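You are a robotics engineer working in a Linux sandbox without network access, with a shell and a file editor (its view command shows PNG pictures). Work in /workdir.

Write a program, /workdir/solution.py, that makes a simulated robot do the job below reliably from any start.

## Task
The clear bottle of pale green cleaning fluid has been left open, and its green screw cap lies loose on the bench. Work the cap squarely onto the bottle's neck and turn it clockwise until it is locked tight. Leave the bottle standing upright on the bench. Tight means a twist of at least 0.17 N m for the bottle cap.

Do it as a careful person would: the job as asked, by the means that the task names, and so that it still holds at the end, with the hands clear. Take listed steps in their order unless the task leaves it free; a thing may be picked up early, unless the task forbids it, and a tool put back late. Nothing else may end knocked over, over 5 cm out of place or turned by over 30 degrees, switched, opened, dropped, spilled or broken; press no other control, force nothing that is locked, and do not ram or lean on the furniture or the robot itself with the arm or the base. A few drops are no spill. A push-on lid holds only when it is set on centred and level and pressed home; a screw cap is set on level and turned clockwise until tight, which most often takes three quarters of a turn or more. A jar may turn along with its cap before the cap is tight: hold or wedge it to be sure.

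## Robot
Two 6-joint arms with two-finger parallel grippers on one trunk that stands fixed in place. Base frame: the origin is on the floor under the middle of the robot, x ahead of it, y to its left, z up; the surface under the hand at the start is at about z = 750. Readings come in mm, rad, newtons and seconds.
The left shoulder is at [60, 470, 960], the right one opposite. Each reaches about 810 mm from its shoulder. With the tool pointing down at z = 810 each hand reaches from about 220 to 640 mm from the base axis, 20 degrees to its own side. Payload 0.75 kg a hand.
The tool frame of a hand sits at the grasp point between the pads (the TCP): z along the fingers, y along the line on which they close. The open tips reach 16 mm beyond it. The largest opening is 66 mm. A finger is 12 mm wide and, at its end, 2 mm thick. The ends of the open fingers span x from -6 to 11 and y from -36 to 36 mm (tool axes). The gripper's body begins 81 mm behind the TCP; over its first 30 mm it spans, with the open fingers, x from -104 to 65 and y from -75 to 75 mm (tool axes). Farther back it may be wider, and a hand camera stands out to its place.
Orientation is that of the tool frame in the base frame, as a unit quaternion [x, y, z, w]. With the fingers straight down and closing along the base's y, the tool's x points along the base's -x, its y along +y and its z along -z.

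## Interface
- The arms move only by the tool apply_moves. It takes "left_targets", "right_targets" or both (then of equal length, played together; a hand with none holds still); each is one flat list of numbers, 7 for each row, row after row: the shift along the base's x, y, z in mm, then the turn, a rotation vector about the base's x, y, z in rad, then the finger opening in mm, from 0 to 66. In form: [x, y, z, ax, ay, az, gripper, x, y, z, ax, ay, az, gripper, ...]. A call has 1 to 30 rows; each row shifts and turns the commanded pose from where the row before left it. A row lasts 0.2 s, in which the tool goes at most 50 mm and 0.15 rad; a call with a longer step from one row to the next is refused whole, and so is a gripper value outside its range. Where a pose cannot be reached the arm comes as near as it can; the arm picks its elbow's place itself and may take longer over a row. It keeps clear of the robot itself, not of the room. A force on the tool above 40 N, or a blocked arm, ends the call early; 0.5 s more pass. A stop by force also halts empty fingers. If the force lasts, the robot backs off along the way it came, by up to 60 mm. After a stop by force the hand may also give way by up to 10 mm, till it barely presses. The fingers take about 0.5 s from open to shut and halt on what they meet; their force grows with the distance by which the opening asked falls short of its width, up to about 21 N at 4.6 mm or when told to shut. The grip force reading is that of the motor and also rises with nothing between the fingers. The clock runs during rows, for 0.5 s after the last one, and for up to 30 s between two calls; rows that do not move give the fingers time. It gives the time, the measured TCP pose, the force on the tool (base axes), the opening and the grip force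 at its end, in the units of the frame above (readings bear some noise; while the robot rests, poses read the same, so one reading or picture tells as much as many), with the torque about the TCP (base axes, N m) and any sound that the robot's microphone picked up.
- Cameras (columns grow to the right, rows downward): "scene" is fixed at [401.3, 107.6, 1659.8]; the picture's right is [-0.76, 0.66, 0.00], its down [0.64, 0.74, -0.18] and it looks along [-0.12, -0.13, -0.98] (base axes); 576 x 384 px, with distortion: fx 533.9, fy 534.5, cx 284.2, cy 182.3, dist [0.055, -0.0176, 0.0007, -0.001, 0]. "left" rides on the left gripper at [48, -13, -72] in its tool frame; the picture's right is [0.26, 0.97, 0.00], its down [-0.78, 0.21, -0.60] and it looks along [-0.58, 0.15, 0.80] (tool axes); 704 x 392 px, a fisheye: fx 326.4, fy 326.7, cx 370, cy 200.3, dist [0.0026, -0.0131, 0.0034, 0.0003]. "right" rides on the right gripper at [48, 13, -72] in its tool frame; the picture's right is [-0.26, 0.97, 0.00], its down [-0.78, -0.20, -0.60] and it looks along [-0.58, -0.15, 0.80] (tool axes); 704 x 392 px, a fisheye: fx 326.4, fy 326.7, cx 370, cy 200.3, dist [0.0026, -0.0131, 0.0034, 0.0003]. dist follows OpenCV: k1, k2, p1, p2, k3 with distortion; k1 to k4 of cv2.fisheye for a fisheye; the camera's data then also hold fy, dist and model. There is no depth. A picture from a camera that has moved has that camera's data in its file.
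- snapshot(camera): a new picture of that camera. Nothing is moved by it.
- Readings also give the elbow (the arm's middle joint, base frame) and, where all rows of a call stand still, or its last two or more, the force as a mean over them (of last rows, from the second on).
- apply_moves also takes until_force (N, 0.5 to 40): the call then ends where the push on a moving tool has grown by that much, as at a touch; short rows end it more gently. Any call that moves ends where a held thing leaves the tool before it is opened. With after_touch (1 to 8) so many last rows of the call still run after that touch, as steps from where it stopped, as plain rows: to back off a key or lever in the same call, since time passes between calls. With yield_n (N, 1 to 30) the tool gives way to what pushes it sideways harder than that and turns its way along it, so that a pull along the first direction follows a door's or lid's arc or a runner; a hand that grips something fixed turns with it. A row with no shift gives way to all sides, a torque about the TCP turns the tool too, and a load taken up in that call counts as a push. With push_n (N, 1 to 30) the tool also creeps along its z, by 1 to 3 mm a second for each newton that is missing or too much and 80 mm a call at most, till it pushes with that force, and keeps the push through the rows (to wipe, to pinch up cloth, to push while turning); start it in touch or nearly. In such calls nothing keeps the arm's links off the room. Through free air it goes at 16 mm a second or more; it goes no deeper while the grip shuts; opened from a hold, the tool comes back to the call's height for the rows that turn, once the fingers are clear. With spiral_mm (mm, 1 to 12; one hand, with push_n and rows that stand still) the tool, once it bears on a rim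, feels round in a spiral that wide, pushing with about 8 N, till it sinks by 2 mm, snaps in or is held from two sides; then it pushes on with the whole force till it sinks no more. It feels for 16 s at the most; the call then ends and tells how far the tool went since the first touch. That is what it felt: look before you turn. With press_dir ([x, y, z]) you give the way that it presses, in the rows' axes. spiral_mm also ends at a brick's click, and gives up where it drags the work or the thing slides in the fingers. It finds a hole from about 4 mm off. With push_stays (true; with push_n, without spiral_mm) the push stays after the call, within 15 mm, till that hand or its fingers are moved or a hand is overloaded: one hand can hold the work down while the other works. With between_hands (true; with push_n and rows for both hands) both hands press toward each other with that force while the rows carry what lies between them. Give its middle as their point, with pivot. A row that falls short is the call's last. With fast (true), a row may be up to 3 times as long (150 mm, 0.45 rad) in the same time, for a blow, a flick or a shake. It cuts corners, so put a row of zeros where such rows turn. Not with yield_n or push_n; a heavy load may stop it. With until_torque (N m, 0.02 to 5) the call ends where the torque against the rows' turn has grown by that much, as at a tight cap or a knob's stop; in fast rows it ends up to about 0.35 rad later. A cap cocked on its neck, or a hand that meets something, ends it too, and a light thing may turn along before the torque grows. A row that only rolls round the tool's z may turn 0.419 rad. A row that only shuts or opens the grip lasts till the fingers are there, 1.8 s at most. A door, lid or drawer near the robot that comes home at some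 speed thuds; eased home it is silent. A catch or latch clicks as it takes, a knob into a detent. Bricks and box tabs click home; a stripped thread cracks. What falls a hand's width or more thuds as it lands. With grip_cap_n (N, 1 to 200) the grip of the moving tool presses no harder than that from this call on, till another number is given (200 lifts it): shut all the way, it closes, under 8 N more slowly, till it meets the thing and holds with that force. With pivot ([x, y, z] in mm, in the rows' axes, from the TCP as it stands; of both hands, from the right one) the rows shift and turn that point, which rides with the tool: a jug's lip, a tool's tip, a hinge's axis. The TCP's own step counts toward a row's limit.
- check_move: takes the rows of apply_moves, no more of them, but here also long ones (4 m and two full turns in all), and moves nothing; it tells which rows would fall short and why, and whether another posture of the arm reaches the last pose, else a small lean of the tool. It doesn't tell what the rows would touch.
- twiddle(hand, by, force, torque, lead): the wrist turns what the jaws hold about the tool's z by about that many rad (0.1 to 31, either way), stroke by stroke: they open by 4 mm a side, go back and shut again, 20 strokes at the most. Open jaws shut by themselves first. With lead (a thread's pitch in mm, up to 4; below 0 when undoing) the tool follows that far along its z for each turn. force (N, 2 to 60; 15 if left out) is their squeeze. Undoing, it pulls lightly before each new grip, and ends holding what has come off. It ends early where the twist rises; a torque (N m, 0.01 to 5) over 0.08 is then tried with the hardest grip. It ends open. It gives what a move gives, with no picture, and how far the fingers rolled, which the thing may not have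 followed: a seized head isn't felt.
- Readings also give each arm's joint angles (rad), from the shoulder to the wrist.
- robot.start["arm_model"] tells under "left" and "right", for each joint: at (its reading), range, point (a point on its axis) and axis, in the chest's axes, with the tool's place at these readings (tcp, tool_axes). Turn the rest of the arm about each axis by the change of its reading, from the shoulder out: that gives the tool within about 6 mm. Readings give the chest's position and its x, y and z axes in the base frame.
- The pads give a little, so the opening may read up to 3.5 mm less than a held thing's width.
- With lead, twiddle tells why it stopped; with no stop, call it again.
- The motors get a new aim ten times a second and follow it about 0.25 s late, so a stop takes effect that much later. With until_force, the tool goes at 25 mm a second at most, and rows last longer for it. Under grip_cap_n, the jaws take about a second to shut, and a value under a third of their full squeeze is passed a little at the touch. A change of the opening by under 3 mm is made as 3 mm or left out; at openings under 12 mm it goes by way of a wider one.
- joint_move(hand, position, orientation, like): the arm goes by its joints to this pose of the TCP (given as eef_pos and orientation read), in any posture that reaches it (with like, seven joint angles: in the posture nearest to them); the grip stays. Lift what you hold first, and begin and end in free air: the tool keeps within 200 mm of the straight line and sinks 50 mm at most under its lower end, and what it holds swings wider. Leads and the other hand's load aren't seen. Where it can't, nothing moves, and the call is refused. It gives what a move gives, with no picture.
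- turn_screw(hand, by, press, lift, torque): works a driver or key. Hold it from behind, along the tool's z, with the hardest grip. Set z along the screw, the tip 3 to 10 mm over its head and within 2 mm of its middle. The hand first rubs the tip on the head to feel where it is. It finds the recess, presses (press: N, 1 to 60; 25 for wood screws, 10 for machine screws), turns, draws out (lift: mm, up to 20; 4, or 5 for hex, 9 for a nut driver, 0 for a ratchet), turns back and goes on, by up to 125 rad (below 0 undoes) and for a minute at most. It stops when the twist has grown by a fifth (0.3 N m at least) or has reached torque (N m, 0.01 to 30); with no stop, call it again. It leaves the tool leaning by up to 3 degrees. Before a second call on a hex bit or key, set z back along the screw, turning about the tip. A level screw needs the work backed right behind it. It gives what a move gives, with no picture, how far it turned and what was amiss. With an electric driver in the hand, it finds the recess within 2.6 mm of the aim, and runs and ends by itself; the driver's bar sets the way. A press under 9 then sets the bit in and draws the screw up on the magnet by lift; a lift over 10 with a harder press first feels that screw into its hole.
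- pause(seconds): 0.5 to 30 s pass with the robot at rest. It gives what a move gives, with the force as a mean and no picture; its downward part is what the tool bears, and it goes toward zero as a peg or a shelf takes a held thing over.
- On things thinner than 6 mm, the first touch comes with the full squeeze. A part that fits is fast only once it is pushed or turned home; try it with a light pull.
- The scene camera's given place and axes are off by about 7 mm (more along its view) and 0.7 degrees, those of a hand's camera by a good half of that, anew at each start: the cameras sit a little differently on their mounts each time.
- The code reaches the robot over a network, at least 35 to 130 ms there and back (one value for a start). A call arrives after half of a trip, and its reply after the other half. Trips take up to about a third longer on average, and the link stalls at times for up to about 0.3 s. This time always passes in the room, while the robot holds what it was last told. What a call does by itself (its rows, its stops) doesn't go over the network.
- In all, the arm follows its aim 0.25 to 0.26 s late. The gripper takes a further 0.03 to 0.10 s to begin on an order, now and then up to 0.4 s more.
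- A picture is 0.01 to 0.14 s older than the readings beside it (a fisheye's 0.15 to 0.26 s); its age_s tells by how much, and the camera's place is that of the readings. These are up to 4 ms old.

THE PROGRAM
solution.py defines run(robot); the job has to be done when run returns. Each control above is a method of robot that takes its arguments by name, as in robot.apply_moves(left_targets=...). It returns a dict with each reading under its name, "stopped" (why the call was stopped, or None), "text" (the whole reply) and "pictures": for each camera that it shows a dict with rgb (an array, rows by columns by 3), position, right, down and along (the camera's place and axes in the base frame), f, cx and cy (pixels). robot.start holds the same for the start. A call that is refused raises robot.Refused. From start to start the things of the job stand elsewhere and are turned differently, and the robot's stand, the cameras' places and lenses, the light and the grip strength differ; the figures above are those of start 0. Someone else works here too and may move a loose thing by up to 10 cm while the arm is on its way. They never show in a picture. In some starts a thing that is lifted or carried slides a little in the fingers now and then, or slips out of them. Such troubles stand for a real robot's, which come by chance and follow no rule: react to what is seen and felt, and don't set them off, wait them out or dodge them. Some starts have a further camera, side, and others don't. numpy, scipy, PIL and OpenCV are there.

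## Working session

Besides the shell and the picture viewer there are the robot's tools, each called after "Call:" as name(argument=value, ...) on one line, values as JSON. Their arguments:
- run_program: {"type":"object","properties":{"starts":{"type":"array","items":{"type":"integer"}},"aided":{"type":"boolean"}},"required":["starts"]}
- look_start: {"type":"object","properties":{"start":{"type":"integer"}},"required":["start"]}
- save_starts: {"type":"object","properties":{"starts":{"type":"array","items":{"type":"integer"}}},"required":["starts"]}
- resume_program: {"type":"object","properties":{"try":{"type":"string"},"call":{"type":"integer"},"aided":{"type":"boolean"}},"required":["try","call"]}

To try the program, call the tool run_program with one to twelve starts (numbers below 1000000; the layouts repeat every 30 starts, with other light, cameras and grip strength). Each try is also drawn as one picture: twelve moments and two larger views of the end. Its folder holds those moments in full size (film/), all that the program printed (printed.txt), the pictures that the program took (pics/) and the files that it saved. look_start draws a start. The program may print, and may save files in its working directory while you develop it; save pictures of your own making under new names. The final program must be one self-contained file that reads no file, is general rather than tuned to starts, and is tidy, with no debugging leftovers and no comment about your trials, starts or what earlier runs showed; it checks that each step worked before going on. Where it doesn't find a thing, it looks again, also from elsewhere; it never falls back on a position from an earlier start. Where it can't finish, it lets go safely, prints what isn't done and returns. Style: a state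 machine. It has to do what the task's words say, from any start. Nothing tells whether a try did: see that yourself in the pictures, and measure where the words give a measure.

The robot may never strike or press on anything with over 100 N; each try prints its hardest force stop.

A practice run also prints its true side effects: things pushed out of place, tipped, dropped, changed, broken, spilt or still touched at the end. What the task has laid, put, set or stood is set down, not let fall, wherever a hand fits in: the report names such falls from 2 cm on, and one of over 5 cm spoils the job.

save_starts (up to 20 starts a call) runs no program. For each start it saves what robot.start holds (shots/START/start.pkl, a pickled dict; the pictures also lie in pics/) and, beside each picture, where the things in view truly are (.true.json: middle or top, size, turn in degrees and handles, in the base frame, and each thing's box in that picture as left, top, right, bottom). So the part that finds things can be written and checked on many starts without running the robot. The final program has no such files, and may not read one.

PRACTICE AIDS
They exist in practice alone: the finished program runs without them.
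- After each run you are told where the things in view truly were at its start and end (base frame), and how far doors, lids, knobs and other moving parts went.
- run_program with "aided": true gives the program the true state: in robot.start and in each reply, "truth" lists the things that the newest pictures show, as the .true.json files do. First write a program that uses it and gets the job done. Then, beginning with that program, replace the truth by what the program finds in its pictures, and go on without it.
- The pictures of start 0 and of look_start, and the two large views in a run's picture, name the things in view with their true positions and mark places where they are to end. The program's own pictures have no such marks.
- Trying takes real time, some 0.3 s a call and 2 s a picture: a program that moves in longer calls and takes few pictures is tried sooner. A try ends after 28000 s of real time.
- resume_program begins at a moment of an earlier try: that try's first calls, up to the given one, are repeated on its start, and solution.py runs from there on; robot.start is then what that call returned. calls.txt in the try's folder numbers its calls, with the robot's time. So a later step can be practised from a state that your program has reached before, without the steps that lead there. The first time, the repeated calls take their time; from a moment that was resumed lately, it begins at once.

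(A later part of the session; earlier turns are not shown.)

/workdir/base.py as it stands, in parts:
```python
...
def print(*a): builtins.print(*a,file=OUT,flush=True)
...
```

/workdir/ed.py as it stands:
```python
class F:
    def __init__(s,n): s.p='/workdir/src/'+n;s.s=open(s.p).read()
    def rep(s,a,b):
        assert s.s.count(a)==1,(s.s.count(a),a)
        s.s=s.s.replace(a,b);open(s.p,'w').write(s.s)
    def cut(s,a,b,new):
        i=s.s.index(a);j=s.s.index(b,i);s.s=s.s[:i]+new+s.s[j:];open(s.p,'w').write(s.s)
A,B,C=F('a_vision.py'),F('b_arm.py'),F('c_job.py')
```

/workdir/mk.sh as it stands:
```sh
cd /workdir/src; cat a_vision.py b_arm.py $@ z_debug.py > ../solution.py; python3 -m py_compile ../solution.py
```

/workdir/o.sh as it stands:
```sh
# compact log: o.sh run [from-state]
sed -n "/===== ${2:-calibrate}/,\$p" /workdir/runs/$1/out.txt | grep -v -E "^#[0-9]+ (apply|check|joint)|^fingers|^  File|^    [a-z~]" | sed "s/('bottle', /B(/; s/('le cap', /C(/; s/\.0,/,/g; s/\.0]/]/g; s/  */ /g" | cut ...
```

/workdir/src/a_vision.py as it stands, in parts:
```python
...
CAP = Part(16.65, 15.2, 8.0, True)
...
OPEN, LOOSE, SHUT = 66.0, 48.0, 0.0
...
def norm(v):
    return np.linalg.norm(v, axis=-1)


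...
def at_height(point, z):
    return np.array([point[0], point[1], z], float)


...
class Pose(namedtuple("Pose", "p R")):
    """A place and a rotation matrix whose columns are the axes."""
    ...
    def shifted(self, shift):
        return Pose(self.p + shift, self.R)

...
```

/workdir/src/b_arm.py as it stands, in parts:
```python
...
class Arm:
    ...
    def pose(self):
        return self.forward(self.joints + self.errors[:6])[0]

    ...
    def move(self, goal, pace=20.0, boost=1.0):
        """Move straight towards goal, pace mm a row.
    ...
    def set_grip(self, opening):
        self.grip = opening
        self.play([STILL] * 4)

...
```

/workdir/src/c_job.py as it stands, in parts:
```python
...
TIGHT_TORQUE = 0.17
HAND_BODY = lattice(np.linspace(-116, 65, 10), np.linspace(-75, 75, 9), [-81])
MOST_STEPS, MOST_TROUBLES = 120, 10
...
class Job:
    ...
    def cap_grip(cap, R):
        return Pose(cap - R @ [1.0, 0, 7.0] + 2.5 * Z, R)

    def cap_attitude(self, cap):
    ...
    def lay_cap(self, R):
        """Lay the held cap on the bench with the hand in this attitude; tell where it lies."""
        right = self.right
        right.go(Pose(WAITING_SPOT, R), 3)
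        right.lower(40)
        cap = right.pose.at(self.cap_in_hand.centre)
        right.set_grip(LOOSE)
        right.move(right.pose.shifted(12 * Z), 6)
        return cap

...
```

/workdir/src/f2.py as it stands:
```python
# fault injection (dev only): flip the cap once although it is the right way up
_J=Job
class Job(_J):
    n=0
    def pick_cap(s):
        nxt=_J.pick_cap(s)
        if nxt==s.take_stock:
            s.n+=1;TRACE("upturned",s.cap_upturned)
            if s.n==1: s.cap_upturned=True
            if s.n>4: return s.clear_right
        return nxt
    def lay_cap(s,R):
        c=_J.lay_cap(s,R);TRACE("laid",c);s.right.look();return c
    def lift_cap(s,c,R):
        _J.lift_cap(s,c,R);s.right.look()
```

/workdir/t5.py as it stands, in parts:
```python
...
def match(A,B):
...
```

Call:
run_program(starts=[0,10,26,24], aided=true)

```text
start 0: the program ran to its end; ended at 561 s after 361 calls; force stops 0; side effects: none; picture: runs/021_start0/film.png
truly, at the start (base frame, mm): cleaning fluid bottle middle [468.0, 93.0, 839.0], turned -59.0 degrees; bottle cap middle [420.0, -50.0, 758.0], turned -90.0 degrees; fan rotor middle [547.0, 410.0, 1156.0], turned to -0.2 degrees (shut 0.0, open 360.0); tilting fan head middle [547.0, 439.0, 1157.0], turned to -0.0 degrees (shut 0.0, open 30.0); speaker module middle [642.0, -77.0, 789.0], turned -88.0 degrees; opened phone middle [692.0, -56.0, 789.0], turned -88.0 degrees; logic board middle [702.0, -64.0, 788.0], turned -88.0 degrees
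truly, at the end (base frame, mm): cleaning fluid bottle middle [375.0, -72.0, 839.0], turned -76.0 degrees; bottle cap middle [375.0, -72.0, 923.0], turned 37.0 degrees; speaker module middle [642.0, -77.0, 789.0], turned -88.0 degrees; speaker module middle [649.0, 206.0, 800.0], turned -85.0 degrees; opened phone middle [692.0, -56.0, 789.0], turned -88.0 degrees; logic board middle [702.0, -64.0, 788.0], turned -88.0 degrees; opened phone middle [697.0, 230.0, 800.0], turned -85.0 degrees; logic board middle [707.0, 223.0, 799.0], turned -85.0 degrees; opened phone middle [709.0, 228.0, 793.0], turned -81.0 degrees; tweezer arm middle [709.0, -186.0, 792.0], turned to 3.2 degrees (shut 0.0, open 3.0); mobile phone middle [710.0, 224.0, 786.0], turned -88.0 degrees; curved tweezers middle [719.0, -189.0, 787.0], turned -5.0 degrees; repair mat middle [750.0, -50.0, 786.0], turned -88.0 degrees; rear camera middle [753.0, -74.0, 789.0], turned -88.0 degrees
truly, parts that move: fan rotor turns from 0 (shut) to 360 (open) degrees: -0.2 at the start, -0.2 to -0.2 on the way, -0.2 at the end; tilting fan head turns from 0 (shut) to 30 (open) degrees: -0 at the start, -0 to -0 on the way, -0 at the end; tweezer arm turns from 0 (shut) to 3 (open) degrees: 3.2 at the start, 3.2 to 3.2 on the way, 3.2 at the end; fan dial turns from 0 (shut) to 120 (open) degrees: 0 at the start, 0 to 0 on the way, 0 at the end; cross screwdriver swivel turns from 0 (shut) to 360 (open) degrees: -1.6 at the start, -1.6 to -1.6 on the way, -1.6 at the end; lamp switch turns from -12 (shut) to 12 (open) degrees: 12 at the start, 12 to 12 on the way, 12 at the end; left folding leg turns from 0 (shut) to 102 (open) degrees: 0.1 at the start, 0.1 to 0.1 on the way, 0.1 at the end; right folding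 leg turns from 0 (shut) to 102 (open) degrees: 0.1 at the start, 0.1 to 0.1 on the way, 0.1 at the end
Done: the cap is tight after 289 degrees, at 0.37 N m.

start 10: the program ran to its end; ended at 525 s after 332 calls; force stops 3, the hardest at 40 N; side effects: none; picture: runs/021_start10/film.png
truly, at the start (base frame, mm): cleaning fluid bottle middle [435.0, 100.0, 839.0], turned -113.0 degrees; bottle cap middle [420.0, -100.0, 758.0], turned -90.0 degrees; fan rotor middle [547.0, 360.0, 1156.0], turned to -0.2 degrees (shut 0.0, open 360.0); tilting fan head middle [547.0, 389.0, 1157.0], turned to -0.0 degrees (shut 0.0, open 30.0); speaker module middle [642.0, -127.0, 789.0], turned -88.0 degrees; opened phone middle [692.0, -106.0, 789.0], turned -88.0 degrees; table fan middle [551.0, 424.0, 935.0], turned -90.0 degrees
truly, at the end (base frame, mm): 
truly, parts that move: fan rotor turns from 0 (shut) to 360 (open) degrees: -0.2 at the start, -0.2 to -0.2 on the way, -0.2 at the end; tilting fan head turns from 0 (shut) to 30 (open) degrees: -0 at the start, -0 to -0 on the way, -0 at the end; tweezer arm turns from 0 (shut) to 3 (open) degrees: 3.2 at the start, 3.2 to 3.2 on the way, 3.2 at the end; fan dial turns from 0 (shut) to 120 (open) degrees: 0 at the start, 0 to 0 on the way, 0 at the end; lamp switch turns from -12 (shut) to 12 (open) degrees: 12 at the start, 12 to 12 on the way, 12 at the end; left folding leg turns from 0 (shut) to 102 (open) degrees: 0.1 at the start, 0.1 to 0.1 on the way, 0.1 at the end
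flip_cap: stopped in row 4 (right hand): the force on the tool passed its limit at 40 N (the readings are from after the stop); the commanded pose is now the measured one
flip_cap: stopped in row 4 (right hand): the force on the tool passed its limit at 40 N (the readings are from after the stop); the commanded pose is now the measured one
flip_cap: stopped in row 3 (right hand): the force on the tool passed its limit at 40 N (the readings are from after the stop); the commanded pose is now the measured one
Not done: the cap is not on the bottle.

start 26: the program ran to its end; ended at 580 s after 362 calls; force stops 1, the hardest at 40 N; side effects: none; picture: runs/021_start26/film.png
truly, at the start (base frame, mm): cleaning fluid bottle middle [441.0, 139.0, 839.0], turned 140.0 degrees; fan rotor middle [497.0, 459.0, 1156.0], turned to -0.2 degrees (shut 0.0, open 360.0); tilting fan head middle [497.0, 489.0, 1157.0], turned to -0.0 degrees (shut 0.0, open 30.0); fan dial middle [466.0, 531.0, 951.0], turned to 0.0 degrees (shut 0.0, open 120.0); bottle cap middle [370.0, 0.0, 758.0], turned -90.0 degrees; speaker module middle [599.0, 256.0, 800.0], turned -85.0 degrees; speaker module middle [592.0, -27.0, 789.0], turned -88.0 degrees; table fan middle [501.0, 524.0, 935.0], turned -90.0 degrees; opened phone middle [647.0, 280.0, 800.0], turned -85.0 degrees; logic board middle [657.0, 272.0, 799.0], turned -85.0 degrees; opened phone middle [659.0, 277.0, 793.0], turned -82.0 degrees; opened phone middle [642.0, -6.0, 789.0], turned -88.0 degrees; tweezer arm middle [659.0, -136.0, 792.0], turned to 3.2 degrees (shut 0.0, open 3.0); mobile phone middle [660.0, 274.0, 786.0], turned -88.0 degrees; curved tweezers middle [669.0, -139.0, 787.0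], turned -5.0 degrees; logic board middle [652.0, -14.0, 788.0], turned -88.0 degrees
truly, at the end (base frame, mm): cleaning fluid bottle middle [384.0, -60.0, 839.0], turned 128.0 degrees; bottle cap middle [384.0, -60.0, 923.0], turned 118.0 degrees; speaker module middle [592.0, -27.0, 789.0], turned -88.0 degrees; opened phone middle [642.0, -6.0, 789.0], turned -88.0 degrees; logic board middle [652.0, -14.0, 788.0], turned -88.0 degrees; tweezer arm middle [659.0, -136.0, 792.0], turned to 3.2 degrees (shut 0.0, open 3.0); curved tweezers middle [669.0, -139.0, 787.0], turned -5.0 degrees; repair mat middle [700.0, 0.0, 786.0], turned -88.0 degrees; lap desk middle [717.0, 28.0, 766.0], turned -90.0 degrees; logic board middle [657.0, 272.0, 799.0], turned -85.0 degrees; opened phone middle [647.0, 280.0, 800.0], turned -85.0 degrees; left folding leg middle [718.0, 143.0, 760.0], turned to 0.1 degrees (shut 0.0, open 102.0); opened phone middle [659.0, 277.0, 793.0], turned -82.0 degrees; mobile phone middle [660.0, 274.0, 786.0], turned -88.0 degrees; right folding leg middle [718.0, -87.0, 760.0], turned to 0.1 degrees (shut 0.0, open 102.0)
truly, parts that move: fan rotor turns from 0 (shut) to 360 (open) degrees: -0.2 at the start, -0.2 to -0.2 on the way, -0.2 at the end; tilting fan head turns from 0 (shut) to 30 (open) degrees: -0 at the start, -0 to -0 on the way, -0 at the end; fan dial turns from 0 (shut) to 120 (open) degrees: 0 at the start, 0 to 0 on the way, 0 at the end; tweezer arm turns from 0 (shut) to 3 (open) degrees: 3.2 at the start, 3.2 to 3.2 on the way, 3.2 at the end; lamp neck turns from -45 (shut) to 45 (open) degrees: 0 at the start, 0 to 0 on the way, 0 at the end; cross screwdriver swivel turns from 0 (shut) to 360 (open) degrees: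 -1.6 at the start, -1.6 to -1.6 on the way, -1.6 at the end; lamp switch turns from -12 (shut) to 12 (open) degrees: 12 at the start, 12 to 12 on the way, 12 at the end; left folding leg turns from 0 (shut) to 102 (open) degrees: 0.1 at the start, 0.1 to 0.1 on the way, 0.1 at the end
flip_cap: stopped in row 1 (right hand): the force on the tool passed its limit at 40 N (the readings are from after the stop); the commanded pose is now the measured one
Done: the cap is tight after 275 degrees, at 0.39 N m.

start 24: the program ran to its end; ended at 596 s after 396 calls; force stops 0; side effects: none; picture: runs/021_start24/film.png
truly, at the start (base frame, mm): cleaning fluid bottle middle [419.0, 35.0, 839.0], turned -137.0 degrees; bottle cap middle [420.0, -100.0, 758.0], turned -90.0 degrees; fan rotor middle [547.0, 360.0, 1156.0], turned to -0.2 degrees (shut 0.0, open 360.0); tilting fan head middle [547.0, 389.0, 1157.0], turned to -0.0 degrees (shut 0.0, open 30.0); speaker module middle [642.0, -127.0, 789.0], turned -88.0 degrees; fan dial middle [516.0, 431.0, 951.0], turned to 0.0 degrees (shut 0.0, open 120.0)
truly, at the end (base frame, mm): cleaning fluid bottle middle [369.0, -65.0, 839.0], turned -149.0 degrees; bottle cap middle [369.0, -65.0, 923.0], turned -14.0 degrees; speaker module middle [649.0, 156.0, 800.0], turned -85.0 degrees; speaker module middle [642.0, -127.0, 789.0], turned -88.0 degrees; opened phone middle [692.0, -106.0, 789.0], turned -88.0 degrees; opened phone middle [697.0, 180.0, 800.0], turned -85.0 degrees; logic board middle [707.0, 173.0, 799.0], turned -85.0 degrees; logic board middle [702.0, -114.0, 788.0], turned -88.0 degrees; opened phone middle [709.0, 178.0, 793.0], turned -81.0 degrees; mobile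 phone middle [710.0, 174.0, 786.0], turned -88.0 degrees; tweezer arm middle [709.0, -236.0, 792.0], turned to 3.2 degrees (shut 0.0, open 3.0)
truly, parts that move: fan rotor turns from 0 (shut) to 360 (open) degrees: -0.2 at the start, -0.2 to -0.2 on the way, -0.2 at the end; tilting fan head turns from 0 (shut) to 30 (open) degrees: -0 at the start, -0 to -0 on the way, -0 at the end; fan dial turns from 0 (shut) to 120 (open) degrees: 0 at the start, 0 to 0 on the way, 0 at the end; tweezer arm turns from 0 (shut) to 3 (open) degrees: 3.2 at the start, 3.2 to 3.2 on the way, 3.2 at the end; lamp switch turns from -12 (shut) to 12 (open) degrees: 12 at the start, 12 to 12 on the way, 12 at the end; left folding leg turns from 0 (shut) to 102 (open) degrees: 0.1 at the start, 0.1 to 0.1 on the way, 0.1 at the end; right folding leg turns from 0 (shut) to 102 (open) degrees: 0.1 at the start, 0.1 to 0.1 on the way, 0.1 at the end; flat screwdriver swivel turns from 0 (shut) to 360 (open) degrees: 0 at the start, 0 to 0 on the way, 0 at the end
Done: the cap is tight after 274 degrees, at 0.47 N m.
```

```bash
cd /workdir; sed -n '/===== flip_cap/,$p' runs/021_start10/out.txt | sed "s/('bottle'[^)]*)//; s/('le cap', /C(/; s/\.0,/,/g; s/  */ /g; s/M \[[^]]*\]//" | sed -n 1,62p | cut -c1-150
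```

```text
===== flip_cap
#88 apply r 19r [-1.4 -3.5 -6.1] [1.9 0.5 89.8] > [394.4 -241.4 790.5] q7 -1.57 F [-3.2 -2.4 -1.2]  w 32. 33. t 128.6 
 miss [-4.27 -3.66 -1.02 0.04 2.34 -0.42] of [-1.47 -3.5 -6.07]
#89 apply r 4r [4.3 3.5 0.9] [-0.1 -2.3 0.4] > [400.2 -237.5 790.7] q7 -1.54 F [-3.2 -3.1 -4.0]  w 32. 33.3 t 130. 
 miss [ 1.53 0.38 -0.73 0.07 -0.01 0.11] of [4.27 3.66 1.02]
#90 apply r 5r [0.0 -0.0 -5.0] [-0.0 -0.0 -0.0] > [400.9 -236.3 788.1] q7 -1.54 F [-6.1 -3.4 0.5]  w 32. 33.1 t 131.6 
 miss [ 0.68 1.23 2.42 0.2 -0.36 0.01] of [ 0. 0. -5.]
#91 apply r 5r [-0.7 -1.2 -5.0] [-0.2 0.4 -0.0] > [400.2 -237.1 781.1] q7 -1.54 F [-1.1 1.5 -1.4]  w 32. 33. t 133.2 
 miss [-0.06 0.43 -1.99 0.01 0.01 0.17] of [-0.68 -1.23 -5. ]
#92 apply r 5r [0.1 -0.4 -5.0] [-0.0 -0.0 -0.2] > [400.2 -238.3 778.9] q7 -1.54 F [-2.4 -1.5 1.0]  w 32. 32.7 t 134.9 
 miss [-0.08 -0.75 2.82 0.01 -0.24 -0.07] of [ 0.06 -0.43 -5. ]
#93 apply r 5r [0.1 0.7 -5.0] [-0.0 0.2 0.1] > [401.1 -236.5 772.9] q7 -1.54 F [1.9 1.9 0.1]  w 32. 32.9 t 136.5 
 miss [ 0.8 1.05 -1. -0.08 0.07 -0.07] of [ 0.08 0.75 -5. ]
#94 apply r 5r [-0.8 -1.1 -5.0] [0.1 -0.1 0.1] > [399.7 -237.4 767.7] q7 -1.55 F [-3.3 -1.5 -1.1]  w 32. 33.2 t 138.1 
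 miss [-0.65 0.16 -0.18 0.19 0.07 -0.06] of [-0.8 -1.05 -5. ]
#95 apply r 5r [0.7 -0.2 -5.0] [-0.2 -0.1 0.1] > [401.3 -236.9 767.7] q7 -1.55 F [-10.8 -7.0 3.8]  w 32. 33.3 t 139.7 
 miss [ 0.95 0.68 5.01 0.28 -0.24 0.04] of [ 0.65 -0.16 -5. ]
#96 apply r 5r [-0.9 -0.7 -5.0] [-0.3 0.2 -0.0] > [401.9 -236.7 767.6] q7 -1.54 F [-10.7 -7.6 11.7]  w 32. 33.2 t 141.3 
 miss [ 1.55 0.9 4.92 0.12 -0.54 0.2 ] of [-0.95 -0.68 -5. ]
#97 apply r 4r [0.0 0.0 0.0] [0.0 0.0 0.0] > [402.9 -236.2 766.4] q7 -1.54 F [-3.9 -1.7 11.3]  w 48.2 0.5 t 142.9 
#98 apply r 6r [-0.1 0.0 12.0] [0.0 0.0 0.0] > [399.7 -238.4 767.5] q7 -1.54 F [2.9 1.9 -4.9]  w 48.2 0.1 t 144.8 
 miss [ -3.16 -2.24 -10.92 -0.69 0.89 -0.01] of [ 0. 0. 12.]
laid [ 403.98 -239.56 756.97]
#100 snap right C([403, -238, 758.0], -10, 0)
#101 apply r 11r [8.0 -1.4 16.3] [37.6 23.8 -0.4] > [407.0 -238.8 786.0] q7 -2.36 F [-7.8 -1.4 1.2]  w 48.2 0. t 148.9 
 miss [-0.51 0.95 2.05 0.14 0.34 -0.91] of [ 5.59 -2.64 13.96]
#102 apply r 7r [0.6 -0.9 -17.1] [-0.1 -0.4 0.9] > [408.6 -239.2 770.5] q7 -2.39 F [-6.2 -1.6 1.6]  w 48.2 0.1 t 150.9 
 miss [ 1.01 0.53 1.61 0.3 -0.08 0.1 ] of [ 0.51 -0.95 -17.05]
#103 apply r 4r [-1.0 -0.5 -1.6] [-0.3 0.1 -0.1] > [408.6 -239.2 770.5] q7 -2.39 F [2.3 -1.2 2.1]  w 48.2 0.1 t 152.4 
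 miss [1.03 0.52 1.61 0.12 0.02 0.17] of [-1.01 -0.53 -1.61]
#104 apply r 4r [-1.0 -0.5 -1.6] [-0.1 -0.0 -0.2] > [408.9 -239.5 770.4] q7 -2.39 F [9.1 0.8 3.9]  w 48.2 0.3 t 153.8 
 miss [ 1.28 0.23 1.51 0.28 -0.01 -0.76] of [-1.03 -0.52 -1.61]
#105 apply r 4r [-1.3 -0.2 -1.5] [-0.3 0.0 0.8] > [408.9 -239.4 770.4] q7 -2.39 F [5.8 0.3 6.2]  w 48.2 0.1 t 155.2 
 miss [ 1.32 0.32 1.52 0.03 -0.18 -0.09] of [-1.28 -0.23 -1.51]
#106 apply r 4r [-1.3 -0.3 -1.5] [-0.0 0.2 0.1] > [409.0 -239.5 770.4] q7 -2.39 F [11.5 1.0 7.1]  w 48.2 0.1 t 156.6 
 miss [ 1.41 0.22 1.52 0.1 -0.18 -0.27] of [-1.32 -0.32 -1.52]
#107 apply r 4r [-1.4 -0.2 -1.5] [-0.1 0.2 0.3] > [408.8 -239.6 770.4] q7 -2.39 F [-1.4 0.2 7.6]  w 47.9 0. t 158. 
 miss [ 1.21 0.12 1.52 0.1 -0.18 -0.27] of [-1.41 -0.22 -1.52]
#108 apply r 4r [-1.2 -0.1 -1.5] [-0.1 0.2 0.3] > [408.8 -239.6 770.4] q7 -2.39 F [0.8 -0.9 9.4]  w 47.9 0.1 t 159.4 
 miss [ 1.22 0.12 1.52 0.01 -0.13 -0.23] of [-1.21 -0.12 -1.52]
#109 apply r 4r [-1.2 -0.1 -1.5] [-0.0 0.1 0.2] > [408.8 -239.6 770.4] q7 -2.39 F [-0.8 -2.4 9.6]  w 47.9 0. t 160.9 
 miss [ 1.22 0.12 1.52 0.03 -0.18 -0.09] of [-1.22 -0.12 -1.52]
#110 apply r 4r [0.0 0.0 0.0] [0.0 0.0 0.0] > [408.1 -240.0 770.3] q7 -2.39 F [7.0 -1.5 9.2]  w 32.4 33.1 t 162.5 
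#111 apply r 7r [-0.2 -0.0 20.1] [0.0 0.0 0.0] > [398.7 -241.5 774.9] q7 -2.37 F [2.9 0.7 -3.9]  w 32.4 32.8 t 164.5 
 miss [ -9.34 -1.53 -15.37 -0.96 1.27 1.08] of [ 0. 0. 20.]
#112 apply r 7r [9.2 1.5 15.5] [1.0 -1.3 -1.1] > [409.1 -240.2 790.5] q7 -2.36 F [9.5 2.9 -4.3]  w 32.4 33.2 t 166.6 
 miss [ 1.18 -0.16 0.11 -0.12 -0.17 0.27] of [ 9.34 1.53 15.37]
#114 snap right C([404, -238, 778.0], -9, 0)
#115 apply r 18r [-11.0 0.4 0.2] [-68.9 -45.2 -0.8] > [399.1 -240.5 794.4] q7 -0.83 F [0.9 0.5 -0.7]  w 32.4 32.8 t 172. 
 miss [ 1.14 -0.55 3.68 -0.84 0.64 1.46] of [-7.9 3.54 3.26]
#116 apply r 4r [-1.1 0.6 -3.7] [0.8 -0.7 -1.5] > [398.5 -240.4 791.2] q7 -0.79 F [0.7 0.4 1.3]  w 32.4 33.4 t 173.4 
 miss [ 0.52 -0.45 0.47 0. -0.25 -0.28] of [-1.14 0.55 -3.68]
#117 apply r 5r [0.0 -0.0 -5.0] [-0.0 -0.0 -0.0] > [398.7 -240.1 785.0] q7 -0.78 F [1.4 0.5 0.5]  w 32.4 33.1 t 175.1 
 miss [ 0.16 0.32 -1.21 -0.01 0.06 0.15] of [ 0. 0. -5.]
#118 apply r 5r [-0.1 -0.3 -5.0] [-0.0 -0.1 -0.2] > [398.0 -240.6 780.1] q7 -0.76 F [1.5 0.9 0.5]  w 32.4 33.1 t 176.7 
 miss [-0.58 -0.17 0.09 0.11 -0.03 0.05] of [-0.16 -0.32 -5. ]
#119 apply r 5r [0.6 0.2 -5.0] [-0.1 0.0 -0.0] > [398.1 -240.7 774.9] q7 -0.76 F [-1.0 -0.8 -1.1]  w 32.4 33.3 t 178.3 
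 miss [-0.49 -0.27 -0.21 -0.17 0.14 -0.05] of [ 0.58 0.17 -5. ]
#120 apply r 5r [0.5 0.2 -5.0] [0.2 -0.2 0.0] > [399.3 -239.7 772.8] q7 -0.75 F [-3.3 -4.8 1.4]  w 32.4 33. t 179.9 
 miss [ 0.68 0.76 2.9 0.2 -0.17 0.01] of [ 0.49 0.27 -5. ]
#121 apply r 5r [-0.7 -0.8 -5.0] [-0.2 0.2 -0.0] > [399.9 -239.3 772.2] q7 -0.74 F [-4.0 -0.7 9.8]  w 32.4 33. t 181.5 
 miss [ 1.27 1.2 4.4 -0.16 -0.59 0.38] of [-0.68 -0.76 -5. ]
```

```bash
cd /workdir && for s in 10 26; do grep -B4 "passed its limit" runs/021_start$s/out.txt | grep -v TROUBLE | sed "s/('bottle'[^)]*)//; s/('le cap', /C(/; s/\.0,/,/g; s/  */ /g; s/M \[[^]]*\]//" | cut -c1-135; done; for s in 0 10 24 26; do echo $s; sed -n '/===== flip_cap/,$p' runs/021_start$s/out.txt | awk '/=====/{s=$2} s=="flip_cap"&&/snap/{gsub(/.*le cap., /,"");gsub(/\.0/,"");printf "%s ",$0} /upturned/{print}'; done
```

```text
#187 apply r 4r [0.5 0.3 -4.0] [-0.2 0.0 0.1] > [409.8 -236.1 770.3] q7 -2.38 F [-14.9 -7.6 13.9]  w 49. 2.1 t 287.9 
 miss [ 0.02 -0.12 3.92 0.15 0.04 -0.11] of [ 0.5 0.32 -4.03]
#188 apply r 4r [-0.0 0.1 -3.9] [-0.2 -0.0 0.1] > [410.2 -235.9 770.2] q7 -2.38 F [-2.8 -5.9 15.9]  w 48.2 0.1 t 289.3 
 miss [ 0.41 0.09 3.82 0.33 0.06 -0.03] of [-0.02 0.12 -3.92]
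#189 apply r 4r [-0.4 -0.1 -3.8] [-0.3 -0.1 0.0] > [410.2 -235.8 770.3] q7 -2.38 F [0.2 0.8 1.2]  w 48.2 0. t 290.5 stopped in row 4 (r
 ['stops so far: 1, the hardest at 40 N', 'stopped in row 4 (right hand): the force on the tool passed its limit at 40 N (the readings 
--
 miss [ 1.48 1.31 3.41 0.13 -0.03 -0.4 ] of [-1.47 -1.21 -3.4 ]
#239 apply r 4r [-1.5 -1.3 -3.4] [-0.1 0.0 0.4] > [411.0 -235.2 770.1] q7 -2.38 F [-0.3 -1.7 29.6]  w 48.2 1.9 t 371.4 
 ['stops so far: 1, the hardest at 40 N']
 miss [ 1.49 1.3 3.42 0.06 -0.17 -0.37] of [-1.48 -1.31 -3.41]
#240 apply r 4r [-1.5 -1.3 -3.4] [-0.1 0.2 0.4] > [410.8 -235.1 770.3] q7 -2.38 F [-0.2 -0.4 1.3]  w 48.2 1.2 t 372.6 stopped in row 4 
 ['stops so far: 2, the hardest at 40 N', 'stopped in row 4 (right hand): the force on the tool passed its limit at 40 N (the readings 
--
 miss [ 0.82 0.16 3.24 0.17 -0.02 0.04] of [-0.72 -0.16 -3.24]
#284 apply r 4r [-0.8 -0.2 -3.3] [-0.2 0.0 -0.0] > [409.6 -237.3 770.3] q7 -2.38 F [-14.3 -11.5 28.4]  w 48.6 0.7 t 444.5 
 ['stops so far: 2, the hardest at 40 N']
 miss [ 0.82 0.16 3.14 0.17 -0.02 0.04] of [-0.82 -0.16 -3.24]
#285 apply r 4r [-0.8 -0.2 -3.2] [-0.2 0.0 -0.0] > [409.4 -237.4 770.5] q7 -2.38 F [0.7 0.1 1.0]  w 48.2 0.6 t 445.7 stopped in row 3 (
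 ['stops so far: 3, the hardest at 40 N', 'stopped in row 3 (right hand): the force on the tool passed its limit at 40 N (the readings 
#219 apply r 5r [0.3 0.0 -5.0] [-0.1 -0.1 -0.3] > [408.9 -241.0 766.2] q7 -0.79 F [-9.1 -10.6 6.0]  w 31.8 30.8 t 348.2 
 miss [ 1.39 0.87 4.18 0.11 -0.39 -0.23] of [ 0.28 0.02 -5. ]
#220 apply r 6r [-1.5 -0.9 -5.0] [-0.1 0.4 0.2] > [409.4 -240.9 765.8] q7 -0.78 F [-5.0 -0.6 14.4]  w 31.7 31.4 t 350.1 
 miss [ 1.91 0.9 4.6 -0.12 -0.65 0.01] of [-1.39 -0.87 -5. ]
#221 apply r 4r [0.0 0.0 0.0] [0.0 0.0 0.0] > [407.6 -241.6 766.3] q7 -0.78 F [-2.9 -1.9 0.9]  w 39. 0.1 t 350.9 stopped in row 1 (righ
 ['stops so far: 1, the hardest at 40 N', 'stopped in row 1 (right hand): the force on the tool passed its limit at 40 N (the readings 
0
[399, -238, 758], 25, 0) [403, -236, 777], 24, 0) [404, -246, 767], 35, 90) [404, -246, 786], 34, 92) #143 snap right upturned True
[400, -236, 758], 135, 180) [403, -237, 778], 135, 179) [401, -244, 767], -144, 90) [403, -243, 786], 40, 90) [400, -242, 758], -56, 0) upturned False
10
[403, -238, 758], -10, 0) [404, -238, 778], -9, 0) [406, -244, 767], 35, 90) [405, -244, 784], 34, 90) [406, -242, 758], 80, 180) upturned True
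#184 snap right upturned True
#231 snap right upturned True
[403, -236, 758], -8, 180) upturned True
24
[401, -236, 758], -11, 0) [402, -234, 777], -11, 1) [403, -242, 767], 35, 90) [402, -242, 786], 30, 88) #179 snap right upturned True
[405, -234, 758], -171, 180) [407, -233, 778], -170, 180) [405, -241, 767], -146, 90) [403, -241, 785], -146, 90) [405, -243, 758], -120, 0) upturned False
26
[404, -245, 758], 72, 0) [406, -243, 779], 74, 1) [407, -254, 767], 33, 90) [409, -253, 785], 34, 88) #148 snap right upturned True
[402, -247, 758], 98, 180) [405, -245, 775], 96, 179) [408, -255, 767], 33, 90) [411, -254, 792], 35, 89) upturned False
```

```bash
cd /workdir && python3 - <<'E'
from ed import *
C.rep('''        return Pose(cap - R @ [1.0, 0, 7.0] + 2.5 * Z, R)
''','''        """The right hand's pose round a cap on the bench, with the fingers' lowest corner just clear of that."""
        return Pose(at_height(cap - R @ [1.0, 0, 7.0], cap[2] - CAP.level + 1.5 - R[2] @ FINGER_CORNER), R)
''')
C.rep('''HAND_BODY =''','''FINGER_CORNER = np.array([10.0, 0.0, 16.0])
HAND_BODY =''')
C.rep('''        right.set_grip(LOOSE)
        right.move(right.pose.shifted(12 * Z), 6)
''','''        right.move(right.pose.shifted(7 * Z), 6)        # only takes the strain off the soft joints
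        right.set_grip(LOOSE)
        right.move(right.pose.shifted(12 * Z), 6)
''')
E
sh mk.sh c_job.py f2.py
```

```text
(no output)
```

Call:
run_program(starts=[10,26,5], aided=true)

```text
start 10: the program ran to its end; ended at 641 s after 400 calls; force stops 1, the hardest at 40 N; side effects: none; picture: runs/022_start10/film.png
truly, at the start (base frame, mm): cleaning fluid bottle middle [435.0, 100.0, 839.0], turned -113.0 degrees; bottle cap middle [420.0, -100.0, 758.0], turned -90.0 degrees; fan rotor middle [547.0, 360.0, 1156.0], turned to -0.2 degrees (shut 0.0, open 360.0); tilting fan head middle [547.0, 389.0, 1157.0], turned to -0.0 degrees (shut 0.0, open 30.0); speaker module middle [642.0, -127.0, 789.0], turned -88.0 degrees; opened phone middle [692.0, -106.0, 789.0], turned -88.0 degrees; table fan middle [551.0, 424.0, 935.0], turned -90.0 degrees
truly, at the end (base frame, mm): cleaning fluid bottle middle [376.0, -72.0, 839.0], turned -129.0 degrees; bottle cap middle [376.0, -72.0, 923.0], turned -71.0 degrees; speaker module middle [649.0, 156.0, 800.0], turned -85.0 degrees; speaker module middle [642.0, -127.0, 789.0], turned -88.0 degrees; speaker module middle [662.0, 151.0, 793.0], turned -81.0 degrees; opened phone middle [692.0, -106.0, 789.0], turned -88.0 degrees; opened phone middle [697.0, 180.0, 800.0], turned -85.0 degrees; logic board middle [707.0, 173.0, 799.0], turned -85.0 degrees; logic board middle [702.0, -114.0, 788.0], turned -88.0 degrees; opened phone middle [709.0, 178.0, 793.0], turned -81.0 degrees; mobile phone middle [710.0, 174.0, 786.0], turned -88.0 degrees; tweezer arm middle [709.0, -236.0, 792.0], turned to 3.2 degrees (shut 0.0, open 3.0); curved tweezers middle [719.0, -239.0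, 787.0], turned -5.0 degrees
truly, parts that move: fan rotor turns from 0 (shut) to 360 (open) degrees: -0.2 at the start, -0.2 to -0.2 on the way, -0.2 at the end; tilting fan head turns from 0 (shut) to 30 (open) degrees: -0 at the start, -0 to -0 on the way, -0 at the end; tweezer arm turns from 0 (shut) to 3 (open) degrees: 3.2 at the start, 3.2 to 3.2 on the way, 3.2 at the end; fan dial turns from 0 (shut) to 120 (open) degrees: 0 at the start, 0 to 0 on the way, 0 at the end; lamp switch turns from -12 (shut) to 12 (open) degrees: 12 at the start, 12 to 12 on the way, 12 at the end; left folding leg turns from 0 (shut) to 102 (open) degrees: 0.1 at the start, 0.1 to 0.1 on the way, 0.1 at the end; right folding leg turns from 0 (shut) to 102 (open) degrees: 0.1 at the start, 0.1 to 0.1 on the way, 0.1 at the end
flip_cap: stopped in row 4 (right hand): the force on the tool passed its limit at 40 N (the readings are from after the stop); the commanded pose is now the measured one
Done: the cap is tight after 274 degrees, at 0.43 N m.

start 26: the program ran to its end; ended at 589 s after 370 calls; force stops 0; side effects: none; picture: runs/022_start26/film.png
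truly, at the start (base frame, mm): cleaning fluid bottle middle [441.0, 139.0, 839.0], turned 140.0 degrees; fan rotor middle [497.0, 459.0, 1156.0], turned to -0.2 degrees (shut 0.0, open 360.0); tilting fan head middle [497.0, 489.0, 1157.0], turned to -0.0 degrees (shut 0.0, open 30.0); fan dial middle [466.0, 531.0, 951.0], turned to 0.0 degrees (shut 0.0, open 120.0); bottle cap middle [370.0, 0.0, 758.0], turned -90.0 degrees; speaker module middle [599.0, 256.0, 800.0], turned -85.0 degrees; speaker module middle [592.0, -27.0, 789.0], turned -88.0 degrees; table fan middle [501.0, 524.0, 935.0], turned -90.0 degrees; opened phone middle [647.0, 280.0, 800.0], turned -85.0 degrees; logic board middle [657.0, 272.0, 799.0], turned -85.0 degrees; opened phone middle [659.0, 277.0, 793.0], turned -82.0 degrees; opened phone middle [642.0, -6.0, 789.0], turned -88.0 degrees; tweezer arm middle [659.0, -136.0, 792.0], turned to 3.2 degrees (shut 0.0, open 3.0); mobile phone middle [660.0, 274.0, 786.0], turned -88.0 degrees; curved tweezers middle [669.0, -139.0, 787.0], turned -5.0 degrees; logic board middle [652.0, -14.0, 788.0], turned -88.0 degrees
truly, at the end (base frame, mm): cleaning fluid bottle middle [382.0, -58.0, 839.0], turned 125.0 degrees; bottle cap middle [382.0, -58.0, 923.0], turned 117.0 degrees; speaker module middle [592.0, -27.0, 789.0], turned -88.0 degrees; opened phone middle [642.0, -6.0, 789.0], turned -88.0 degrees; logic board middle [652.0, -14.0, 788.0], turned -88.0 degrees; tweezer arm middle [659.0, -136.0, 792.0], turned to 3.2 degrees (shut 0.0, open 3.0); curved tweezers middle [669.0, -139.0, 787.0], turned -5.0 degrees; repair mat middle [700.0, 0.0, 786.0], turned -88.0 degrees; opened phone middle [647.0, 280.0, 800.0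], turned -85.0 degrees; logic board middle [657.0, 272.0, 799.0], turned -85.0 degrees; lap desk middle [717.0, 28.0, 766.0], turned -90.0 degrees; opened phone middle [659.0, 277.0, 793.0], turned -82.0 degrees; mobile phone middle [660.0, 274.0, 786.0], turned -88.0 degrees; left folding leg middle [718.0, 143.0, 760.0], turned to 0.1 degrees (shut 0.0, open 102.0); right folding leg middle [718.0, -87.0, 760.0], turned to 0.1 degrees (shut 0.0, open 102.0)
truly, parts that move: fan rotor turns from 0 (shut) to 360 (open) degrees: -0.2 at the start, -0.2 to -0.2 on the way, -0.2 at the end; tilting fan head turns from 0 (shut) to 30 (open) degrees: -0 at the start, -0 to -0 on the way, -0 at the end; fan dial turns from 0 (shut) to 120 (open) degrees: 0 at the start, 0 to 0 on the way, 0 at the end; tweezer arm turns from 0 (shut) to 3 (open) degrees: 3.2 at the start, 3.2 to 3.2 on the way, 3.2 at the end; lamp neck turns from -45 (shut) to 45 (open) degrees: 0 at the start, 0 to 0 on the way, 0 at the end; cross screwdriver swivel turns from 0 (shut) to 360 (open) degrees: -1.6 at the start, -1.6 to -1.6 on the way, -1.6 at the end; lamp switch turns from -12 (shut) to 12 (open) degrees: 12 at the start, 12 to 12 on the way, 12 at the end; left folding leg turns from 0 (shut) to 102 (open) degrees: 0.1 at the start, 0.1 to 0.1 on the way, 0.1 at the end
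Done: the cap is tight after 271 degrees, at 0.42 N m.

start 5: the program ran to its end; ended at 604 s after 393 calls; force stops 0; side effects: none; picture: runs/022_start5/film.png
truly, at the start (base frame, mm): cleaning fluid bottle middle [497.0, 123.0, 839.0], turned 133.0 degrees; fan rotor middle [597.0, 459.0, 1156.0], turned to -0.2 degrees (shut 0.0, open 360.0); tilting fan head middle [597.0, 489.0, 1157.0], turned to -0.0 degrees (shut 0.0, open 30.0); bottle cap middle [470.0, 0.0, 758.0], turned -90.0 degrees; fan dial middle [566.0, 531.0, 951.0], turned to 0.0 degrees (shut 0.0, open 120.0)
truly, at the end (base frame, mm): cleaning fluid bottle middle [380.0, -65.0, 839.0], turned 112.0 degrees; bottle cap middle [380.0, -65.0, 923.0], turned 1.0 degrees; speaker module middle [692.0, -27.0, 789.0], turned -88.0 degrees; opened phone middle [742.0, -6.0, 789.0], turned -88.0 degrees; logic board middle [752.0, -14.0, 788.0], turned -88.0 degrees
truly, parts that move: fan rotor turns from 0 (shut) to 360 (open) degrees: -0.2 at the start, -0.2 to -0.2 on the way, -0.2 at the end; tilting fan head turns from 0 (shut) to 30 (open) degrees: -0 at the start, -0 to -0 on the way, -0 at the end; fan dial turns from 0 (shut) to 120 (open) degrees: 0 at the start, 0 to 0 on the way, 0 at the end; tweezer arm turns from 0 (shut) to 3 (open) degrees: 3.2 at the start, 3.2 to 3.2 on the way, 3.2 at the end; lamp switch turns from -12 (shut) to 12 (open) degrees: 12 at the start, 12 to 12 on the way, 12 at the end; left folding leg turns from 0 (shut) to 102 (open) degrees: 0.1 at the start, 0.1 to 0.1 on the way, 0.1 at the end; right folding leg turns from 0 (shut) to 102 (open) degrees: 0.1 at the start, 0.1 to 0.1 on the way, 0.1 at the end
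Done: the cap is tight after 271 degrees, at 0.37 N m.
```

```bash
cd /workdir; grep -m1 -B48 "passed its limit" runs/022_start10/out.txt | grep -v TROUBLE | sed "s/('bottle'[^)]*)//; s/('le cap', /C(/; s/\.0,/,/g; s/  */ /g; s/M \[[^]]*\]//; s/ of \[.*//" | cut -c1-130; grep -E "in hand|laid" runs/022_start10/out.txt | head -14
```

```text
 miss [ 0.21 -0.04 0.01 -0.14 -0.06 -0.05]
#157 snap right C([407, -246, 758.0], 72, 180)
found cap [ 408.11 -248.16 758.17] 1. 0.88
#158 apply r 8r [-0.4 -0.1 -23.9] [0.1 0.0 0.0] > [406.9 -245.1 769.1] q7 0.03 F [-9.1 -6.1 -0.9]  w 65.9 0. t 244.2 
 miss [-0.85 0.29 0.65 0.08 0.13 -0.01]
#159 apply r 4r [0.0 0.0 0.0] [0.0 0.0 0.0] > [407.1 -244.7 769.4] q7 0.03 F [-9.1 -5.2 0.9]  w 32.4 33.1 t 245.9 
#160 apply r 7r [-0.1 0.1 20.1] [0.0 0.0 0.0] > [408.9 -244.0 787.0] q7 0.03 F [2.7 3.2 -3.8]  w 32.4 33.4 t 247.9 
 miss [ 1.9 0.63 -2.46 0. -0.13 0.11]
#162 snap right C([408, -244, 776.0], 72, 180)
#164 snap right C([408, -244, 776.0], 72, 180)
near cap [ 411.19 -247.61 773.26] [-4.94 -2.97 57.01] 1. 0.58
in hand [-0.29 -1.62 12.99] [ 5.83 0.25 -57. ]
#165 apply r 4r [-10.2 6.4 3.7] [-0.1 -0.1 1.7] > [399.0 -239.3 790.4] q7 0.03 F [-0.7 -0.5 -2.4]  w 32.4 33.4 t 251.9 
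 miss [ 0.35 -1.57 -0.44 -0.16 0.05 -0.04]
upturned True
===== take_stock
===== flip_cap
#166 apply r 19r [-0.4 1.6 0.4] [0.4 -1.2 90.0] > [398.6 -234.4 796.6] q7 -1.57 F [2.8 1.1 1.6]  w 32.4 32.4 t 256.3 
 miss [0. 3.18 5.63 0.72 1.61 0.02]
#167 apply r 4r [0.0 -3.3 -5.8] [-0.8 -1.6 -0.1] > [398.9 -238.6 790.7] q7 -1.54 F [1.1 0.3 1.3]  w 32.4 33.6 t 257.8 
 miss [ 0.25 -0.87 -0.14 -0.02 -0.04 -0.04]
#168 apply r 5r [0.0 -0.0 -5.0] [-0.0 -0.0 -0.0] > [396.3 -239.4 782.7] q7 -1.54 F [-3.5 -1.8 -0.9]  w 32.4 33.1 t 259.4 
 miss [-2.63 -0.8 -2.99 -0.27 0.68 0.01]
#169 apply r 6r [2.7 0.7 -5.0] [0.3 -0.7 -0.0] > [399.9 -239.0 777.6] q7 -1.54 F [-2.4 -1.3 -1.3]  w 32.4 33.6 t 261.2 
 miss [ 0.92 -0.34 -0.05 0.06 -0.14 0.03]
#170 apply r 5r [-0.9 0.3 -5.0] [-0.1 0.1 -0.0] > [398.4 -238.8 772.7] q7 -1.54 F [-6.8 -3.2 -0.7]  w 32.4 33.6 t 262.8 
 miss [-0.6 -0.13 0.11 0.03 0.02 0.19]
#171 apply r 5r [0.6 0.1 -5.0] [-0.0 -0.0 -0.2] > [399.5 -238.8 769.2] q7 -1.53 F [-7.8 -5.0 1.4]  w 32.4 33.1 t 264.4 
 miss [ 0.49 -0.11 1.52 -0.12 -0.02 -0.06]
#172 apply r 5r [-0.5 0.1 -5.0] [0.1 0.0 0.0] > [400.8 -238.1 768.7] q7 -1.54 F [-2.4 -3.1 10.0]  w 32.4 32.9 t 266. 
 miss [ 1.77 0.62 4.52 0.27 -0.5 0.05]
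#173 apply r 6r [-1.8 -0.6 -5.0] [-0.3 0.5 -0.0] > [401.6 -237.3 768.7] q7 -1.54 F [-8.1 -6.2 15.6]  w 32.4 33.2 t 267.9 
 miss [ 2.57 1.41 5. 0.37 -0.55 -0.06]
#174 apply r 6r [-2.6 -1.4 -5.0] [-0.4 0.6 0.1] > [402.0 -237.0 768.6] q7 -1.54 F [-3.5 -2.4 20.5]  w 32.4 33.1 t 269.7 
 miss [ 2.97 1.74 4.91 0.37 -0.81 -0.05]
#175 apply r 5r [-0.0 0.0 7.0] [0.0 0.0 0.0] > [400.4 -237.7 768.6] q7 -1.54 F [9.6 5.9 11.0]  w 32.4 33.4 t 271.3 
 miss [-1.6 -0.74 -7.02 0.01 0.51 0.1 ]
#176 apply r 4r [0.0 0.0 0.0] [0.0 0.0 0.0] > [398.8 -237.9 767.3] q7 -1.54 F [3.3 0.9 3.4]  w 48.2 0.1 t 272.9 
#177 apply r 6r [-0.1 0.0 12.0] [0.0 0.0 0.0] > [395.2 -241.5 770.4] q7 -1.54 F [4.9 3.8 -4.1]  w 48.2 0.1 t 274.7 
 miss [-3.54 -3.63 -8.92 -1.1 0.86 0.09]
laid [ 404.59 -237.91 754.91]
#179 snap right C([396, -241, 758.0], 163, 180)
#180 apply r 11r [13.0 3.7 14.7] [38.0 23.1 -0.7] > [406.9 -235.8 787.3] q7 -2.35 F [-9.0 -1.8 2.4]  w 48.2 0. t 278.8 
 miss [-1.25 2.13 2.17 0.04 0.41 -0.65]
#181 apply r 4r [1.2 -2.1 -2.2] [-0.0 -0.4 0.6] > [409.5 -236.6 786.2] q7 -2.35 F [-5.8 0.0 1.9]  w 48.6 0.1 t 280.2 
 miss [ 1.36 1.34 1.07 0.2 0.23 -0.31]
#182 apply r 7r [-1.3 -1.3 -16.2] [-0.2 -0.2 0.3] > [412.8 -236.4 785.5] q7 -2.36 F [3.0 -3.4 22.2]  w 49.3 2.7 t 282.4 
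 miss [ 4.58 1.57 15.34 0.99 0.03 -1.5 ]
#183 apply r 7r [-4.6 -1.5 -15.5] [-1.0 -0.0 1.5] > [413.2 -235.6 786.0] q7 -2.36 F [-0.7 -0.1 3.2]  w 48.6 0. t 283.8 stopped in 
in hand [1.08 0.05 8.51] [ -0.59   0.01 -57.29]
laid [ 403.62 -239.67  757.53]
laid [ 408.98 -247.16  766.75]
laid [ 408.63 -247.97  759.95]
in hand [-0.29 -1.62 12.99] [  5.83   0.25 -57.  ]
laid [ 404.59 -237.91  754.91]
in hand [ 0.01 -1.57 10.69] [  8.53   0.04 -56.66]
laid [ 404.06 -237.16  755.71]
laid [ 409.06 -248.14  765.08]
laid [ 409.63 -247.44  761.27]
in hand [ 1.54 -0.13  9.01] [ -1.88  -0.03 -57.26]
in hand [ 1.74 -0.34  9.22] [ -0.26  -0.03 -57.3 ]
in hand [ 2.9  -0.05  8.02] [  3.13  -0.03 -57.21]
```

```bash
cd /workdir && python3 - <<'E'
import glob,re,collections,numpy as np
D=collections.defaultdict(list)
for d in glob.glob('runs/01[679]_*'):
    if d.endswith('017_start21'): continue
    for l in open(d+'/out.txt'):
        if l.startswith('====='): st=l[6:].strip()
        m=re.match(r'#\d+ apply (.).* F \[([^]]*)\]',l)
        if m: D[st,m[1]].append([float(x) for x in m[2].split()])
for k,v in D.items(): v=np.array(v);print(k,len(v),'z',np.percentile(v[:,2],[0,50,99,100]).round(1),'norm',np.percentile(np.linalg.norm(v,axis=1),[50,99,100]).round(1))
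E
```

```text
('calibrate', 'r') 189 z [-7.1 -0.9  5.1  6. ] norm [ 5.  16.9 17.4]
('calibrate', 'l') 189 z [-6.6 -0.4  5.5  6.2] norm [ 4.6 18.8 20. ]
('find_bottle', 'l') 29 z [-7.1 -2.8  4.1  4.7] norm [ 6.3 15.1 15.3]
('grip_bottle', 'l') 523 z [-10.6  -1.3   5.1   9.6] norm [ 3.6  9.5 11.5]
('pick_cap', 'r') 402 z [-8.3 -0.8  3.5  4.3] norm [ 7.  22.4 24.7]
('carry_bottle', 'l') 262 z [-14.5  -4.6   5.   12.5] norm [ 6.6 14.8 16.5]
('stand_bottle', 'l') 208 z [-7.2 -2.1 15.1 18.6] norm [ 5.  15.6 19. ]
('find_neck', 'r') 88 z [-8.9 -1.6  4.1  6.3] norm [ 7.  22.  22.9]
('seat_cap', 'r') 241 z [-7.5 -1.6  9.8 13.8] norm [ 7. 22. 25.]
('check_seat', 'r') 253 z [-8.3 -0.5  5.3  6.2] norm [10.8 28.  29.1]
('screw_cap', 'r') 622 z [-7.5  0.3  8.3  9.6] norm [ 7.8 25.8 28.3]
('let_go', 'r') 87 z [-9.5  0.5  5.8  6.1] norm [ 9.3 22.1 23.2]
('let_go', 'l') 75 z [-6.9 -2.2  1.4  1.7] norm [ 3.6  9.9 10.4]
('withdraw_right', 'r') 6 z [-9.7 -2.8 -0.8 -0.7] norm [ 5.4 14.5 14.6]
('clear_right', 'r') 24 z [-14.1  -1.    9.    9.6] norm [12.8 31.2 32.4]
('clear_left', 'l') 6 z [-7.3 -4.2  0.6  0.8] norm [6.  8.2 8.2]
('withdraw_left', 'l') 2 z [-6.2 -2.7  0.7  0.8] norm [4.7 6.3 6.4]
```

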